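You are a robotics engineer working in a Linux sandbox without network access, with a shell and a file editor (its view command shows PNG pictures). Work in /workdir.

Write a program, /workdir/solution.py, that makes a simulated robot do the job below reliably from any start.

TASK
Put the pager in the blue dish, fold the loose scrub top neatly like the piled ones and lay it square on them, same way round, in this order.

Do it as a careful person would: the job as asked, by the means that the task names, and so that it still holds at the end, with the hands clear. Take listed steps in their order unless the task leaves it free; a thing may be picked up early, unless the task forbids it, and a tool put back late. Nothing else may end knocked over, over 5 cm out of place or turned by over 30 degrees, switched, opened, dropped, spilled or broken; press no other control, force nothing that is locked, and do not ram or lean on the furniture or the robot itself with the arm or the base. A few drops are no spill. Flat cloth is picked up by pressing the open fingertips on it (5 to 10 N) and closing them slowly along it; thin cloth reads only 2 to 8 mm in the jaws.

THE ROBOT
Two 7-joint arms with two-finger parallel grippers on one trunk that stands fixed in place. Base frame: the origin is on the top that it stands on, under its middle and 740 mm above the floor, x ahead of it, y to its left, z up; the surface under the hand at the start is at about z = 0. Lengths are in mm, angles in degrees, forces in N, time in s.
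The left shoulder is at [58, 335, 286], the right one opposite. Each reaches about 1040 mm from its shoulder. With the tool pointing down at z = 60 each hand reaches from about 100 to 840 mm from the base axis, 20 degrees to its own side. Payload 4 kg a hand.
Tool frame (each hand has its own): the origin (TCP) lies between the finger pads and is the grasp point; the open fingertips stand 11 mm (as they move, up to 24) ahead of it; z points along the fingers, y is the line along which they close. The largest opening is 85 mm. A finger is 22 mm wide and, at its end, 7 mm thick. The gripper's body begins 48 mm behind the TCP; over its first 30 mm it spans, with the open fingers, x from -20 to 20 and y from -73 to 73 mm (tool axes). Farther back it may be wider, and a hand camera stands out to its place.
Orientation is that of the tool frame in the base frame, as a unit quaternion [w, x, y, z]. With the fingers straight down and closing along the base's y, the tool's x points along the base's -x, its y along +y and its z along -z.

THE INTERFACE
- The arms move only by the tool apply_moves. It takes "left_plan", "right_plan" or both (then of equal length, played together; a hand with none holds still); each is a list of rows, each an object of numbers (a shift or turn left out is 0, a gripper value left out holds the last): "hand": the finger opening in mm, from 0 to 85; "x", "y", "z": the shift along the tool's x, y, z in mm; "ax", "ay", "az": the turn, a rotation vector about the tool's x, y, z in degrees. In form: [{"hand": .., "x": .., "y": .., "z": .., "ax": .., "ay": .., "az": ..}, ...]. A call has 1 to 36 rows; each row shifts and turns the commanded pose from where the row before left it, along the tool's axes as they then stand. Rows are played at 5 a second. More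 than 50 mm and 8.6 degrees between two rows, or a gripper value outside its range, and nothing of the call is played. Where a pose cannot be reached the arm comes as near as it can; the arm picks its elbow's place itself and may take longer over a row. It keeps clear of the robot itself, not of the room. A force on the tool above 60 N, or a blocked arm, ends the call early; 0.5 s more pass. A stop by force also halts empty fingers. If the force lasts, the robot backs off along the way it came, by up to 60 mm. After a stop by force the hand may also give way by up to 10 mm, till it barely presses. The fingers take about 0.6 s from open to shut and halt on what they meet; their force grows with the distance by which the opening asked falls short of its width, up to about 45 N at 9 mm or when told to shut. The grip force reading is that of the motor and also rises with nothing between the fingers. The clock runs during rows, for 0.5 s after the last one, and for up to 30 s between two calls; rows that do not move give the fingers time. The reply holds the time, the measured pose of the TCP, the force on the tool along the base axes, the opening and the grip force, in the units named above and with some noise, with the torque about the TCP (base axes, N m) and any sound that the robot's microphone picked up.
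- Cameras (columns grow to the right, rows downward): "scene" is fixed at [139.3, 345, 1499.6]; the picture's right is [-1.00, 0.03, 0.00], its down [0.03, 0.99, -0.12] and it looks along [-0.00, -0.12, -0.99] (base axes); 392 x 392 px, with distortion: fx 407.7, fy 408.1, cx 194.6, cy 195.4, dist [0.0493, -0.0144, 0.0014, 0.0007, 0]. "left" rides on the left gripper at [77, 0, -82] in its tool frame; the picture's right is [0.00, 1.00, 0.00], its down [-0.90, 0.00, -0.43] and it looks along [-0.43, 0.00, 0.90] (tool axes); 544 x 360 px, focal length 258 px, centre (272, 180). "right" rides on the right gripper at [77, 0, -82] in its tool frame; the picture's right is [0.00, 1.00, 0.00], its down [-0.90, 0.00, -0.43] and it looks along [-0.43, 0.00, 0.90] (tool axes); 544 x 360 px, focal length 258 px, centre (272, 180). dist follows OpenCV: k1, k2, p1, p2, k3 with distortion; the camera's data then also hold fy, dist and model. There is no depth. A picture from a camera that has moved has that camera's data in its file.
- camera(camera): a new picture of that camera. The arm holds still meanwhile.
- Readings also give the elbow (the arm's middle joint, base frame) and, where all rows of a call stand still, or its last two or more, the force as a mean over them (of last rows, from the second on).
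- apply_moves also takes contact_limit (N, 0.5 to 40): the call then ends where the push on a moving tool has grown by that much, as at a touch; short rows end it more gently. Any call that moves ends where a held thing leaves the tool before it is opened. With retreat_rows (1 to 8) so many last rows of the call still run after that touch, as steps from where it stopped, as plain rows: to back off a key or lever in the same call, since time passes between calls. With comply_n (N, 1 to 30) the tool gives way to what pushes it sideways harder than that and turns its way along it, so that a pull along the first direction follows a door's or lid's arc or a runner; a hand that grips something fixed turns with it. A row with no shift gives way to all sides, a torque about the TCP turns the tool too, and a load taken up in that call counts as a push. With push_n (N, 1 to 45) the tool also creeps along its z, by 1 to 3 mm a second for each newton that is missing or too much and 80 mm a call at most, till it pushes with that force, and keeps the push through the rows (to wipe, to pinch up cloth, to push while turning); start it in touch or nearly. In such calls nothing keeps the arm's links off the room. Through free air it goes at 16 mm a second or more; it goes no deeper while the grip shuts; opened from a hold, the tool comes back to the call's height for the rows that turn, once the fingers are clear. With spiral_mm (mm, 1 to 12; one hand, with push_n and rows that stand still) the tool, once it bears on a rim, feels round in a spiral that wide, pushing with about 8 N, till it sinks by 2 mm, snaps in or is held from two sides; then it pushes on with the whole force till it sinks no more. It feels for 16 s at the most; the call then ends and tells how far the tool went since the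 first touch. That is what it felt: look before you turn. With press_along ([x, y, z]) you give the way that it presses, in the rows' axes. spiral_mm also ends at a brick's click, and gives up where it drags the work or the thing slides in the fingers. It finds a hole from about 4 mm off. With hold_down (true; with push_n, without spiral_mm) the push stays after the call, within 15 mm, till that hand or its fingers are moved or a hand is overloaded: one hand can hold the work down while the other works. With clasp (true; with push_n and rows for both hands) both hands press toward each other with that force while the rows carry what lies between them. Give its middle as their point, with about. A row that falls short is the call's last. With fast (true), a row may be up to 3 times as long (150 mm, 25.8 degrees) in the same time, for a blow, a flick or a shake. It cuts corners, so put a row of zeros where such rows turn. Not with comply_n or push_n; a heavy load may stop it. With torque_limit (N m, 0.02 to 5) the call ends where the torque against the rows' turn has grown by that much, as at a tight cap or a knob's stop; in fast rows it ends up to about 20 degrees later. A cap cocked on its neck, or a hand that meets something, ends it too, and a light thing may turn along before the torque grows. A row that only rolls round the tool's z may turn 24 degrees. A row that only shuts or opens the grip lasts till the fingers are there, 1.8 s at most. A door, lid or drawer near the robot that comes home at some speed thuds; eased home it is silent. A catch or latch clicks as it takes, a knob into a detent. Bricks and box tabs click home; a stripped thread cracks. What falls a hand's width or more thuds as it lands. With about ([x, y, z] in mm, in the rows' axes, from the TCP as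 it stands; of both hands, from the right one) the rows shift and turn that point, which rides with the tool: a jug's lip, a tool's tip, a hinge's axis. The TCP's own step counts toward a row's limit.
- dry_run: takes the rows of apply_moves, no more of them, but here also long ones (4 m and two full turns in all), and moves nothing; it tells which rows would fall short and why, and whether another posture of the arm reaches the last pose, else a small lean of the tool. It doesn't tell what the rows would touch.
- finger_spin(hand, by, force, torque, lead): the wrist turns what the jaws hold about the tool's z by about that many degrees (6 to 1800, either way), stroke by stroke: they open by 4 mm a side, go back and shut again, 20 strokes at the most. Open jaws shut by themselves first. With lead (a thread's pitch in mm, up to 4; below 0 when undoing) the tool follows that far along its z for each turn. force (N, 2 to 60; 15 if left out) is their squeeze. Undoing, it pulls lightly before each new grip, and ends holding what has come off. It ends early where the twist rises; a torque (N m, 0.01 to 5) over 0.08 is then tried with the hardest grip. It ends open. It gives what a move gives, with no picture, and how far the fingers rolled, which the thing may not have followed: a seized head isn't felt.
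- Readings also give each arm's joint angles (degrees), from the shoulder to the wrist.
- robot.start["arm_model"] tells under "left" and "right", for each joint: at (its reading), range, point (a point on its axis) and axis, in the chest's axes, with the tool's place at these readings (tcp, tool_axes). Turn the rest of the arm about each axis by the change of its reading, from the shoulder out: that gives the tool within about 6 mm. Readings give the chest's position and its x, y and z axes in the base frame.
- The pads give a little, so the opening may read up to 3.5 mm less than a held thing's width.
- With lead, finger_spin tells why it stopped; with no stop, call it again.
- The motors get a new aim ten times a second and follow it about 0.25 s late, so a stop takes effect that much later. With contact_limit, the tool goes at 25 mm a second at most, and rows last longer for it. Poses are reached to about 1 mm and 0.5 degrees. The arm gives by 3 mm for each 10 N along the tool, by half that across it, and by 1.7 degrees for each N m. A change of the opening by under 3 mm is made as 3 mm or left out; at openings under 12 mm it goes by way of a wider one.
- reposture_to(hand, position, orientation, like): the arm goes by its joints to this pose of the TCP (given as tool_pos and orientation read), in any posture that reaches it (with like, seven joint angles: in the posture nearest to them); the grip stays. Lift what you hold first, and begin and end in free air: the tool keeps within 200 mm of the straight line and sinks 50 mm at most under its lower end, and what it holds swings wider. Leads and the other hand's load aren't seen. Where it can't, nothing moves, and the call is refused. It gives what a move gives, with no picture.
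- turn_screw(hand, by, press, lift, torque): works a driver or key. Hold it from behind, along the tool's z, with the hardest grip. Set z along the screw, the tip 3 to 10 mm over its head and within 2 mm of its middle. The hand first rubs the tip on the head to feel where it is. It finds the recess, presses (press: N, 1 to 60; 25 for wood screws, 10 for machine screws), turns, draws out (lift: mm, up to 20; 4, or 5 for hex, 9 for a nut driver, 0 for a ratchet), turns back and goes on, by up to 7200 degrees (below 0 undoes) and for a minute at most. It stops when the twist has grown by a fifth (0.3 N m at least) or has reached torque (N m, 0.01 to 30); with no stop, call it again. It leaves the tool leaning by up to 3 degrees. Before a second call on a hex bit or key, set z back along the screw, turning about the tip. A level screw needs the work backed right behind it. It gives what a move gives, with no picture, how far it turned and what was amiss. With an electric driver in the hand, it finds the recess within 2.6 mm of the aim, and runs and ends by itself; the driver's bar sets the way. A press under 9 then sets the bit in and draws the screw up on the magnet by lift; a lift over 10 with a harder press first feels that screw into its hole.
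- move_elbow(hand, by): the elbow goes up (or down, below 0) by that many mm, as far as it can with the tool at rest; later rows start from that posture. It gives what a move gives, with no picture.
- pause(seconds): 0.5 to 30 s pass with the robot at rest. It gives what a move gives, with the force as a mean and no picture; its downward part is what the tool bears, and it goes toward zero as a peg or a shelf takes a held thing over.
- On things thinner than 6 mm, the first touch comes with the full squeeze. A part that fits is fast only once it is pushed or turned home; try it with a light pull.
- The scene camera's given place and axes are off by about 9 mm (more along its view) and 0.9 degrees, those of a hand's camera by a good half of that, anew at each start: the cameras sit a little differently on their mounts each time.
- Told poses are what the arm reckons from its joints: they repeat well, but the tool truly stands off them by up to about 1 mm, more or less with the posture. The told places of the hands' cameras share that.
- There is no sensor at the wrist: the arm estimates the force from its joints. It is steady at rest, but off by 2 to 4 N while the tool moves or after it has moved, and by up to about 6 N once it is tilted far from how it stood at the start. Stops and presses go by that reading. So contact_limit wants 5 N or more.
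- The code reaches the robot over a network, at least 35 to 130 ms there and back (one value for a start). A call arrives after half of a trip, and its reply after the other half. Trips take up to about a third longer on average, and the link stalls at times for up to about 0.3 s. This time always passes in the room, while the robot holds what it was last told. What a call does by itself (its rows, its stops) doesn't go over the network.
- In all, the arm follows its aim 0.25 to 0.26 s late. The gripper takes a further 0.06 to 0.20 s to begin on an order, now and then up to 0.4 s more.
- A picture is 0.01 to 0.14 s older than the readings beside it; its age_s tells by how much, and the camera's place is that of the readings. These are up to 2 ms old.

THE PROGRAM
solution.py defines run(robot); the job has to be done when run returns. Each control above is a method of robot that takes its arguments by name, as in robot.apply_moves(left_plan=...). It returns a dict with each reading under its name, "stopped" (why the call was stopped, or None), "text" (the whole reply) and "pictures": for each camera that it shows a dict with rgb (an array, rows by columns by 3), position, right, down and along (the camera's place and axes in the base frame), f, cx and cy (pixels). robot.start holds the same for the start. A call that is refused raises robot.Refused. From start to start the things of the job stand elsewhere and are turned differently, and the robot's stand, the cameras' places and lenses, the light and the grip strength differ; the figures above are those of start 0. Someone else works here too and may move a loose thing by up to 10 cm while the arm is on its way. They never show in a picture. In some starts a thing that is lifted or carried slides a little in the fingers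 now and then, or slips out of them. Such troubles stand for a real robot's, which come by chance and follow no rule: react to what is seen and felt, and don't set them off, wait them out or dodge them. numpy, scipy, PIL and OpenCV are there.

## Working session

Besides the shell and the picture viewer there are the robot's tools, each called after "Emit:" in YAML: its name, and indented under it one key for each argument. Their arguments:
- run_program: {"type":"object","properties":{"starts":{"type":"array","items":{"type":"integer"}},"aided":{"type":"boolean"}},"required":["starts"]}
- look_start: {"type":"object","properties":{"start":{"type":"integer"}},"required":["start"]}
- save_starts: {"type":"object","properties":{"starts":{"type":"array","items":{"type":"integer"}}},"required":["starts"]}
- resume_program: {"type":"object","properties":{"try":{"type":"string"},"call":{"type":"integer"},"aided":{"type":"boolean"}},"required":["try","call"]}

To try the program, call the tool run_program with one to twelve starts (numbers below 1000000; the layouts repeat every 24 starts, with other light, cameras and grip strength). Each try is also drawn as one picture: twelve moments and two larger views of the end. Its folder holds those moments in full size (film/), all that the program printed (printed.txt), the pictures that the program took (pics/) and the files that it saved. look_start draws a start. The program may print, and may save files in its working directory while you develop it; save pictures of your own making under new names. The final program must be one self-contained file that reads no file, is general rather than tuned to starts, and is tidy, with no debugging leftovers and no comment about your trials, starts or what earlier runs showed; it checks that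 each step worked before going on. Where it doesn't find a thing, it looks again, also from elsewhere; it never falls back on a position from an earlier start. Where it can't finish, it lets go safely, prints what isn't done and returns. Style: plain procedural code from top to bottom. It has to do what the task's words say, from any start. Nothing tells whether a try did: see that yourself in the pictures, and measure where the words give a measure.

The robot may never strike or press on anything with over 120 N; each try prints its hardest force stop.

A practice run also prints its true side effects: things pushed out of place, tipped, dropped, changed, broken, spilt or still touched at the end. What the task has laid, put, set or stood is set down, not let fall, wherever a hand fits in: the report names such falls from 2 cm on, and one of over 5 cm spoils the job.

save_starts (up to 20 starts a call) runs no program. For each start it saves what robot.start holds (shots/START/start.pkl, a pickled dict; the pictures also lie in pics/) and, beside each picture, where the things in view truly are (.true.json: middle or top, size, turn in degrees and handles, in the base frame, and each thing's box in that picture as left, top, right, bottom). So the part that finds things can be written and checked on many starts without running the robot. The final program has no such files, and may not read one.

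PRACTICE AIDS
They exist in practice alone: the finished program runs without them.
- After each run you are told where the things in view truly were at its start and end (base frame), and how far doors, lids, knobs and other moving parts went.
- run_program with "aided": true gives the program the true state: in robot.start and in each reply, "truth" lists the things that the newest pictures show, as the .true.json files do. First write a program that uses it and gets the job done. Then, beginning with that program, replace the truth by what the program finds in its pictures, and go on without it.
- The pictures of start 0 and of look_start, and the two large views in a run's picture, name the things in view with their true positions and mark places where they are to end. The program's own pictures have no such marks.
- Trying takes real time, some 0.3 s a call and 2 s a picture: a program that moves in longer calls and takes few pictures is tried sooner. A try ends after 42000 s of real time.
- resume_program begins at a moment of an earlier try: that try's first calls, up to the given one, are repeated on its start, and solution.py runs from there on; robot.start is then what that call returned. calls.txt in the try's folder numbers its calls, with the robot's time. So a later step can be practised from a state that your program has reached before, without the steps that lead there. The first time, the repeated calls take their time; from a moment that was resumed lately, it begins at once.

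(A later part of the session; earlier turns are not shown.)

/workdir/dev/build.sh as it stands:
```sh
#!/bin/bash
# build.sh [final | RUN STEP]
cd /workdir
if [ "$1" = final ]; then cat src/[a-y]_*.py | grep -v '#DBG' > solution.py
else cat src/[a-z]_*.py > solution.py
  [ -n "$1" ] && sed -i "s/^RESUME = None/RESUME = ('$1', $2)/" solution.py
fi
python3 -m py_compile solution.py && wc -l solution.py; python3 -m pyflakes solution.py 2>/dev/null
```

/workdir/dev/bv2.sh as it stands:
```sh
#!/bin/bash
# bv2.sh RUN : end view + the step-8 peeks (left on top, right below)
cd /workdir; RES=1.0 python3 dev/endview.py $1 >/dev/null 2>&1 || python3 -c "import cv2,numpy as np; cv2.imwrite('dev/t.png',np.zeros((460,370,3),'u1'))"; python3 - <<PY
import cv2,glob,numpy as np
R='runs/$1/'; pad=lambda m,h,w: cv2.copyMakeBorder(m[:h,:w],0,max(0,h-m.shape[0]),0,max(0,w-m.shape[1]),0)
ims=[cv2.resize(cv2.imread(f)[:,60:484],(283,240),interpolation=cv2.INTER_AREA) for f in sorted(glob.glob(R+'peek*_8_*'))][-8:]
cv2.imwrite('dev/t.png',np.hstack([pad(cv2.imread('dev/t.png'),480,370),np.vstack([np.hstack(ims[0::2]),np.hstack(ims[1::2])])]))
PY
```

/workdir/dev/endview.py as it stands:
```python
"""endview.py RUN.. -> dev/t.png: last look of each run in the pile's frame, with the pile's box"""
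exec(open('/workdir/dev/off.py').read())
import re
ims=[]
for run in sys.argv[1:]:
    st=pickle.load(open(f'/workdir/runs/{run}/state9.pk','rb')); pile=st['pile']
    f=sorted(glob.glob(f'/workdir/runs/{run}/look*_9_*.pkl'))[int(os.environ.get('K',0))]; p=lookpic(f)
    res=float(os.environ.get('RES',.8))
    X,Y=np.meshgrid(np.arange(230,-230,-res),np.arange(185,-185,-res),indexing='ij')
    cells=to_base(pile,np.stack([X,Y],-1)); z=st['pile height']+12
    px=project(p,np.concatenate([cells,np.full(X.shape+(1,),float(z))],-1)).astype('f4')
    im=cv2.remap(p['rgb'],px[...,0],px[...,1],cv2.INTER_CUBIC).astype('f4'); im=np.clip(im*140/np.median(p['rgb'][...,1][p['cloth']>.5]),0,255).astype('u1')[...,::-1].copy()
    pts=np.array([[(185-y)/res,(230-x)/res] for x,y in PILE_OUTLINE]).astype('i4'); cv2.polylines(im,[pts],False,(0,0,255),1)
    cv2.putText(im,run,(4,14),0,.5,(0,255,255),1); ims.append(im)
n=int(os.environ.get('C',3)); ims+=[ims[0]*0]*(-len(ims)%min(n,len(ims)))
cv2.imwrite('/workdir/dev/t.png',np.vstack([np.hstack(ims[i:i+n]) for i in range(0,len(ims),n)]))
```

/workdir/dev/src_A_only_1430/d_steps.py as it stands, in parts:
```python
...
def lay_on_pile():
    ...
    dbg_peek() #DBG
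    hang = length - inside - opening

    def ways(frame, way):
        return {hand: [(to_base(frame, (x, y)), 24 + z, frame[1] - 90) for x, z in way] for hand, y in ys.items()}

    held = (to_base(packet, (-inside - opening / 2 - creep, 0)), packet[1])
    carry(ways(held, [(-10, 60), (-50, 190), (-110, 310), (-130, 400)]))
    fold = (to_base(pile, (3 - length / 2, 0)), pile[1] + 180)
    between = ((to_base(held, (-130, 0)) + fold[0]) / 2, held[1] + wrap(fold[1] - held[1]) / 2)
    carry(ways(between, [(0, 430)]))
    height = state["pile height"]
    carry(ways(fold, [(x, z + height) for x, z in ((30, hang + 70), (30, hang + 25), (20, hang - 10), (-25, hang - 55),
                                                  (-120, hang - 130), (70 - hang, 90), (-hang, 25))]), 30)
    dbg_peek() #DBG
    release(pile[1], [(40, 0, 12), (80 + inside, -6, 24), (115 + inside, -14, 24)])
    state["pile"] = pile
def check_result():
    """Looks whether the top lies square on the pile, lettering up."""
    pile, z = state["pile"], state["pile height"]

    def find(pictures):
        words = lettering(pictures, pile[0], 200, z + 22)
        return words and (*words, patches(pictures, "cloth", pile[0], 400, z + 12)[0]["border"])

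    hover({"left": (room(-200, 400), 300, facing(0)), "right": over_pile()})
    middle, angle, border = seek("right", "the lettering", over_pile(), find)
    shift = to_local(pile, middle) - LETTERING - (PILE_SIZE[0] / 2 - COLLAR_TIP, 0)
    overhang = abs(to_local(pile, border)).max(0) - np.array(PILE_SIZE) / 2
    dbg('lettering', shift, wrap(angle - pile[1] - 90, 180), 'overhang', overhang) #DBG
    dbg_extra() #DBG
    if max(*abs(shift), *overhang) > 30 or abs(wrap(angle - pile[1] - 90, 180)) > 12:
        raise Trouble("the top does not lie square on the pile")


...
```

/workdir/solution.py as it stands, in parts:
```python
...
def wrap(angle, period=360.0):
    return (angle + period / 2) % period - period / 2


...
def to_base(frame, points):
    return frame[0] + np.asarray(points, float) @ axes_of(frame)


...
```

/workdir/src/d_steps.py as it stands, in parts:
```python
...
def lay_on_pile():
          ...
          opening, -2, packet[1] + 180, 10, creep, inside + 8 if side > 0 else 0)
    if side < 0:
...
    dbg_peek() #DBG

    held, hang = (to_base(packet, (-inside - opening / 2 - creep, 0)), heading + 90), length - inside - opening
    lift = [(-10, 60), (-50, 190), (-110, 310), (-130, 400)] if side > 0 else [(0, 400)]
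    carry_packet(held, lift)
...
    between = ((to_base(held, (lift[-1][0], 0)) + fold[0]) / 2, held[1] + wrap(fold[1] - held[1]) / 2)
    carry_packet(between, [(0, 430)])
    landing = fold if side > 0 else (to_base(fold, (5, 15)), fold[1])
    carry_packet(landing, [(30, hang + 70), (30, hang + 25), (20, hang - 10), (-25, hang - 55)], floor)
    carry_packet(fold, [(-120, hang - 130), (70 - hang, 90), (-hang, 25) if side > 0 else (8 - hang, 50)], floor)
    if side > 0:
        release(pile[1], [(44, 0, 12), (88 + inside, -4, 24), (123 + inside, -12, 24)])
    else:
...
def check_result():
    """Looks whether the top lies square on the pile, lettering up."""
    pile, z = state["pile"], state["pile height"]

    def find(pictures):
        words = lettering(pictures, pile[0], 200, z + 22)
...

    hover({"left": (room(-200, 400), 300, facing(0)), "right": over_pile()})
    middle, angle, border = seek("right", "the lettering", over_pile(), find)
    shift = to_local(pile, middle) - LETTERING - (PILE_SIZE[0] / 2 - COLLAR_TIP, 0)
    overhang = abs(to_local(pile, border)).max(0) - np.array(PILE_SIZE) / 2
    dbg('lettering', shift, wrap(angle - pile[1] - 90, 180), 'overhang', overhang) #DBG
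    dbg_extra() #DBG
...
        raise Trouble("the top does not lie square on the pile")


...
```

```bash
cd /workdir; R=$(ls runs | tail -1); sed -n '/== 8/,$p' runs/$R/log.txt | cut -c1-180 | grep -v "carried\|untwist\|->\|^pile"; dev/bv2.sh $R; cp dev/t.png dev/u.png; python3 dev/height.py $R;  python3 -c "
import cv2,numpy as np
cv2.imwrite('dev/t.png',np.hstack([cv2.copyMakeBorder(cv2.imread('dev/h.png'),0,20,0,0,0),cv2.imread('dev/u.png')]))"
```

```text
== 8 laying it on the pile calls 19 t=200/428
   TRUE H- (487 -232 14) H+ (414 -145 12) T+ (501 -195 18) T- (539 -136 9) neck (406 -235 16) top 39
   CORNERS ((-152 -157 13) (192 -147 10) (174 126 2) (-156 126 21)) neck (183 0) H ((120 51) (117 -61)) 0.3
  packet L 378 W 287 285 [[  -7.5  141.5]
 [   5.5 -134.5]]
packet ([ 397.3 -229.2] -138.6) length 354.7 near [[  -1.5  141.5]
 [   9.5 -139.5]]
inside 26
  pinch t=223/537  |l [405, -95, 33] w9.7 F[0, -2, 9] j3=14 |r [535, -240, 31] w10.1 F[-2, 1, 7] j3=-16
  leaned 54 t=231/709  |l [399, -77, 29] w9.7 F[1, -1, 13] j3=4 |r [535, -240, 31] w10.1 F[-2, 1, 7] j3=-16
   TRUE H- (505 -213 26) H+ (440 -127 31) T+ (510 -189 20) T- (544 -136 10) neck (437 -206 2) top 47
   CORNERS ((-153 -154 18) (118 -132 9) (103 125 1) (-158 131 22)) neck (140 0) H ((94 49) (86 -58)) 0.24
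   SHORT left 8.3 0.7 [408. -90. 424. -49.  27. -32.] (40.9 3.5 -10 97.9 1.2 37.4 -2.8)
   SHORT left 9.3 1.2 [ 657. -431.   96.  -61.   34.  -44.] (49.8 75.9 -6.4 37.1 10.4 11.3 3.6)
   SHORT right 6.8 0.3 [ 819. -549.   91.  -36.   19.   -2.] (-23.2 65.9 -18.4 39.3 15.1 57.8 -23.7)
   SHORT left 7 0.8 [ 614. -486.   93.  -61.   35.  -47.] (57.3 79.6 3.3 32.9 8.7 9.7 -5.4)
   SHORT right 6.9 0.5 [ 782. -607.   83.  -36.   18.   -1.] (-30.1 65.7 -20.2 43.8 13.4 55.1 -17.5)
  drawn t=248/1112  |l [606, -468, 78] w86.1 F[1, 0, 7] j3=3 |r [778, -603, 77] w85.3 F[2, 4, 5] j3=-20
   TRUE H- (757 -557 74) H+ (673 -491 81) T+ (773 -511 81) T- (801 -454 64) neck (684 -569 61) top 100
  tugged t=253/1179  |l [590, -479, 79] w85.3 F[1, -1, 2] j3=7 |r [771, -622, 77] w85.3 F[0, 2, 1] j3=-21
   TRUE H- (756 -559 74) H+ (668 -498 79) T+ (771 -517 81) T- (799 -456 64) neck (681 -577 61) top 100
  patted t=258/1228  |l [613, -445, 167] w16.0 F[1, -1, 0] j3=-3 |r [800, -590, 170] w15.5 F[1, 1, 2] j3=-17
== 9 checking that it lies square calls 48 t=258/1228
   TRUE H- (756 -558 75) H+ (668 -498 80) T+ (771 -516 81) T- (799 -456 64) neck (680 -578 61) top 99
   CORNERS ((-168 143 91) (-167 -144 73) (157 -139 59) (163 111 64)) neck (149 4) H ((88 54) (91 -52)) 0.29
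lettering [46.3  4.4] 7.722 overhang [ 4.4 23.9]
057_start64 height pct 5/50/95/99 [16.5 24.  34.5 36. ] std 5.3
```

View /workdir/dev/t.png

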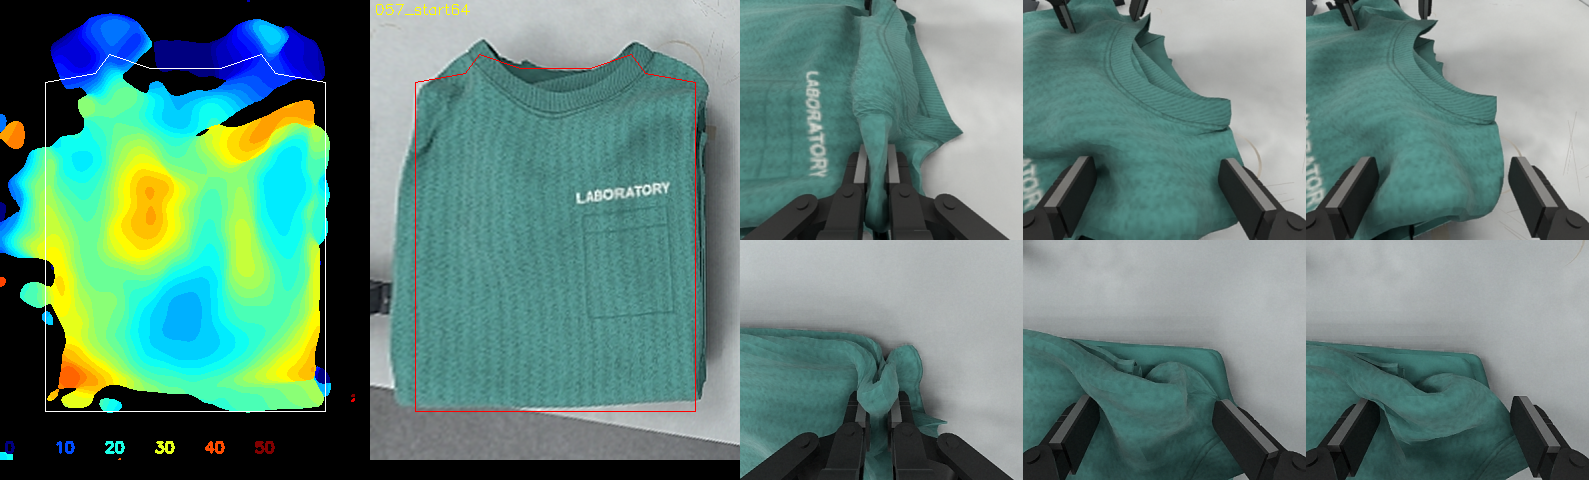

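```bash
cd /workdir
python3 - <<'EOF'
p='src/d_steps.py'; s=open(p).read()
s=s.replace("fold = (to_base(pile, (3 - length / 2, 0)), pile[1] + 180)","fold = (to_base(pile, ((3 if side > 0 else -5) - length / 2, 0)), pile[1] + 180)")
s=s.replace("z + 12)[0][\"border\"])","z + 22)[0][\"border\"])")
s=s.replace("if max(*abs(shift), *overhang) > 30 or abs(wrap(angle - pile[1] - 90, 180)) > 12:","if np.any(abs(shift) > (45, 25)) or max(overhang) > 25 or abs(wrap(angle - pile[1] - 90, 180)) > 15:")
open(p,'w').write(s)
EOF
dev/build.sh final; awk 'length>120{print FILENAME": "FNR": "length}' solution.py; python3 - <<'EOF'
import ast,re
s=open('/workdir/solution.py').read(); t=ast.parse(s)
names=[n.name for n in t.body if isinstance(n,ast.FunctionDef)]+[x.id for n in t.body if isinstance(n,ast.Assign) for tg in n.targets for x in ast.walk(tg) if isinstance(x,ast.Name)]
print([n for n in names if len(re.findall(r'\b'+n+r'\b',s))<2])
print(re.findall(r'.*\n\n\n\n.*',s)); print(re.findall(r'.*dbg.*',s))
EOF
sed -n '/^def locate_packet/,$p' solution.py
```

```text
1199 solution.py
solution.py: 292: 121
solution.py: 1053: 121
['run']
['    return [(shoulder_x(y), y) for y in ys]\n\n\n\n# ---------------------------------------------------------------- arms', '    return best and best[1:]\n\n\n\n']
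[]
def locate_packet():
    """The folded top's frame (origin between its shoulders), its length from there and its width."""
    guess, side = state["packet"], state["side"]
    packet, length = seek("left", "the folded top", over_packet(), lambda pictures: find_packet(pictures, guess))
    if side < 0:
        untwist("left", aim_now("left"))
    hover({hand: (to_base(packet, (-35, y * side)), 140, packet[1] - 90 * side) for hand, y in zip(HANDS, (150, -55))})
    shoulders = find_shoulders([look(hand) for hand in HANDS], packet)
    if shoulders is None:
        raise Trouble("could not find the folded top's shoulders")
    return (to_base(packet, shoulders.mean(0)), packet[1]), length, shoulders[0, 1] - shoulders[1, 1]


def carry_packet(frame, way, floor=0):
    """Carries the packet's held end through [(x, z), ...] of a frame."""
    ways = {hand: [] for hand in HANDS}
    for hand, (y, lean) in state["grips"].items():
        for x, z in way:
            xy = to_base(frame, (x, y))
            ways[hand].append((xy, 24 + floor + z, frame[1] - 90, lean * unit(outward(hand, xy))))
    carry(ways, 32)


def lay_on_pile():
    """Takes the packet by its shoulders and hem and lays it on the pile, fold first.

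    A face-down packet turns over on the way. A face-up one goes to a pile that the left
    hand only reaches leaning, and that lean makes it hang a little aside.
    """
    side, floor = state["side"], state["pile height"]
    hover({"left": over_packet(), "right": over_pile(90)})
    views = [locate_pile(turn) for turn in (90, -90)]
    pile = state["pile"] = ((views[0][0] + views[1][0]) / 2, views[0][1] + wrap(views[1][1] - views[0][1]) / 2)
    packet, length, width = locate_packet()
    half, heading, hem = width / 2 - 42, packet[1] - 90 * side, 2 * length - 640
    state["grips"] = {"left": (half, 0 if side > 0 else 42), "right": (-half, 0)}
    opening, creep = 85, 36
    inside = float(np.clip(hem + 35 - opening, 5 if side > 0 else 26, 30))
    spots = {hand: to_base(packet, (-inside - opening / 2, y * side)) for hand, (y, _) in state["grips"].items()}
    pinch({hand: (spot, heading, 0) for hand, spot in spots.items()},
          opening, -2, packet[1] + 180, 10, creep, inside + 8 if side > 0 else 0)
    if side < 0:
        lean_grip("left", norm(aim("left", to_base(pile, (70, -half)), floor + 35, pile[1] + 90)[4:]))

    held, hang = (to_base(packet, (-inside - opening / 2 - creep, 0)), heading + 90), length - inside - opening
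    lift = [(-10, 60), (-50, 190), (-110, 310), (-130, 400)] if side > 0 else [(0, 400)]
    carry_packet(held, lift)
    fold = (to_base(pile, ((3 if side > 0 else -5) - length / 2, 0)), pile[1] + 180)
    between = ((to_base(held, (lift[-1][0], 0)) + fold[0]) / 2, held[1] + wrap(fold[1] - held[1]) / 2)
    carry_packet(between, [(0, 430)])
    landing = fold if side > 0 else (to_base(fold, (5, 15)), fold[1])
    carry_packet(landing, [(30, hang + 70), (30, hang + 25), (20, hang - 10), (-25, hang - 55)], floor)
    carry_packet(fold, [(-120, hang - 130), (70 - hang, 90), (-hang, 25) if side > 0 else (8 - hang, 50)], floor)
    if side > 0:
        release(pile[1], [(44, 0, 12), (88 + inside, -4, 24), (123 + inside, -12, 24)])
    else:
        unpinch(pile[1], opening, floor)
        pat({hand: to_base(fold, (-hang - 16, 1.15 * y)) for hand, (y, _) in state["grips"].items()},
            fold[1] - 90, floor + 11)


def check_result():
    """Looks whether the top lies square on the pile, lettering up."""
    pile, z = state["pile"], state["pile height"]

    def find(pictures):
        words = lettering(pictures, pile[0], 200, z + 22)
        return words and (*words, patches(pictures, "cloth", pile[0], 400, z + 22)[0]["border"])

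    hover({"left": (room(-200, 400), 300, facing(0)), "right": over_pile()})
    middle, angle, border = seek("right", "the lettering", over_pile(), find)
    shift = to_local(pile, middle) - LETTERING - (PILE_SIZE[0] / 2 - COLLAR_TIP, 0)
    overhang = abs(to_local(pile, border)).max(0) - np.array(PILE_SIZE) / 2
    if np.any(abs(shift) > (45, 25)) or max(overhang) > 25 or abs(wrap(angle - pile[1] - 90, 180)) > 15:
        raise Trouble("the top does not lie square on the pile")


def let_go():
    """Lowers what the hands hold till it rests, opens them and lifts them clear."""
    holding = [hand for hand in HANDS if 0.3 < reading(hand, "width") < PAGER_SIZE[1] + 6]
    if holding:
        move({hand: [shifted(aim_now(hand), z=min(0, 26 - aim_now(hand)[2]))] for hand in holding}, contact_limit=8)
    low = [hand for hand in HANDS if aim_now(hand)[2] < 200]
    if low or holding:
        set_opening(set(low + holding), 62)
        rise(set(low + holding), 100)


STEPS = [("finding the things", survey), ("putting the pager in the dish", put_pager_in_dish),
         ("measuring the pile", measure_pile), ("spreading the top", spread_top),
         ("turning it over", turn_over), ("folding its far side", fold_far_side),
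         ("folding it across", fold_across), ("turning the packet", turn_packet),
         ("laying it on the pile", lay_on_pile), ("checking that it lies square", check_result)]


def run(robot):
    state.update({"robot": robot, "reply": robot.start, "mount errors": {hand: [] for hand in HANDS}})
    for index, (_, step) in enumerate(STEPS):
        try:
            step()
        except (Trouble, robot.Refused) as trouble:
            print(f"Stopped: {trouble}. Not done: {', '.join(name for name, _ in STEPS[index:])}.")
            try:
                let_go()
            except (Trouble, robot.Refused) as trouble:
                print(f"Could not clear the hands: {trouble}.")
            return
    print("The pager is in the dish and the folded top lies on the pile.")
```

```bash
cd /workdir && cat dev/build.sh && wc -l src/*.py solution.py
```

```text
#!/bin/bash
# build.sh [final | RUN STEP]
cd /workdir
if [ "$1" = final ]; then cat src/[a-y]_*.py | grep -v '#DBG' > solution.py
else cat src/[a-z]_*.py > solution.py
  [ -n "$1" ] && sed -i "s/^RESUME = None/RESUME = ('$1', $2)/" solution.py
fi
python3 -m py_compile solution.py && wc -l solution.py; python3 -m pyflakes solution.py 2>/dev/null
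    90 src/a_head.py
   247 src/b_motion.py
   330 src/c_vision.py
   573 src/d_steps.py
    63 src/z_debug.py
  1199 solution.py
  2502 total
```

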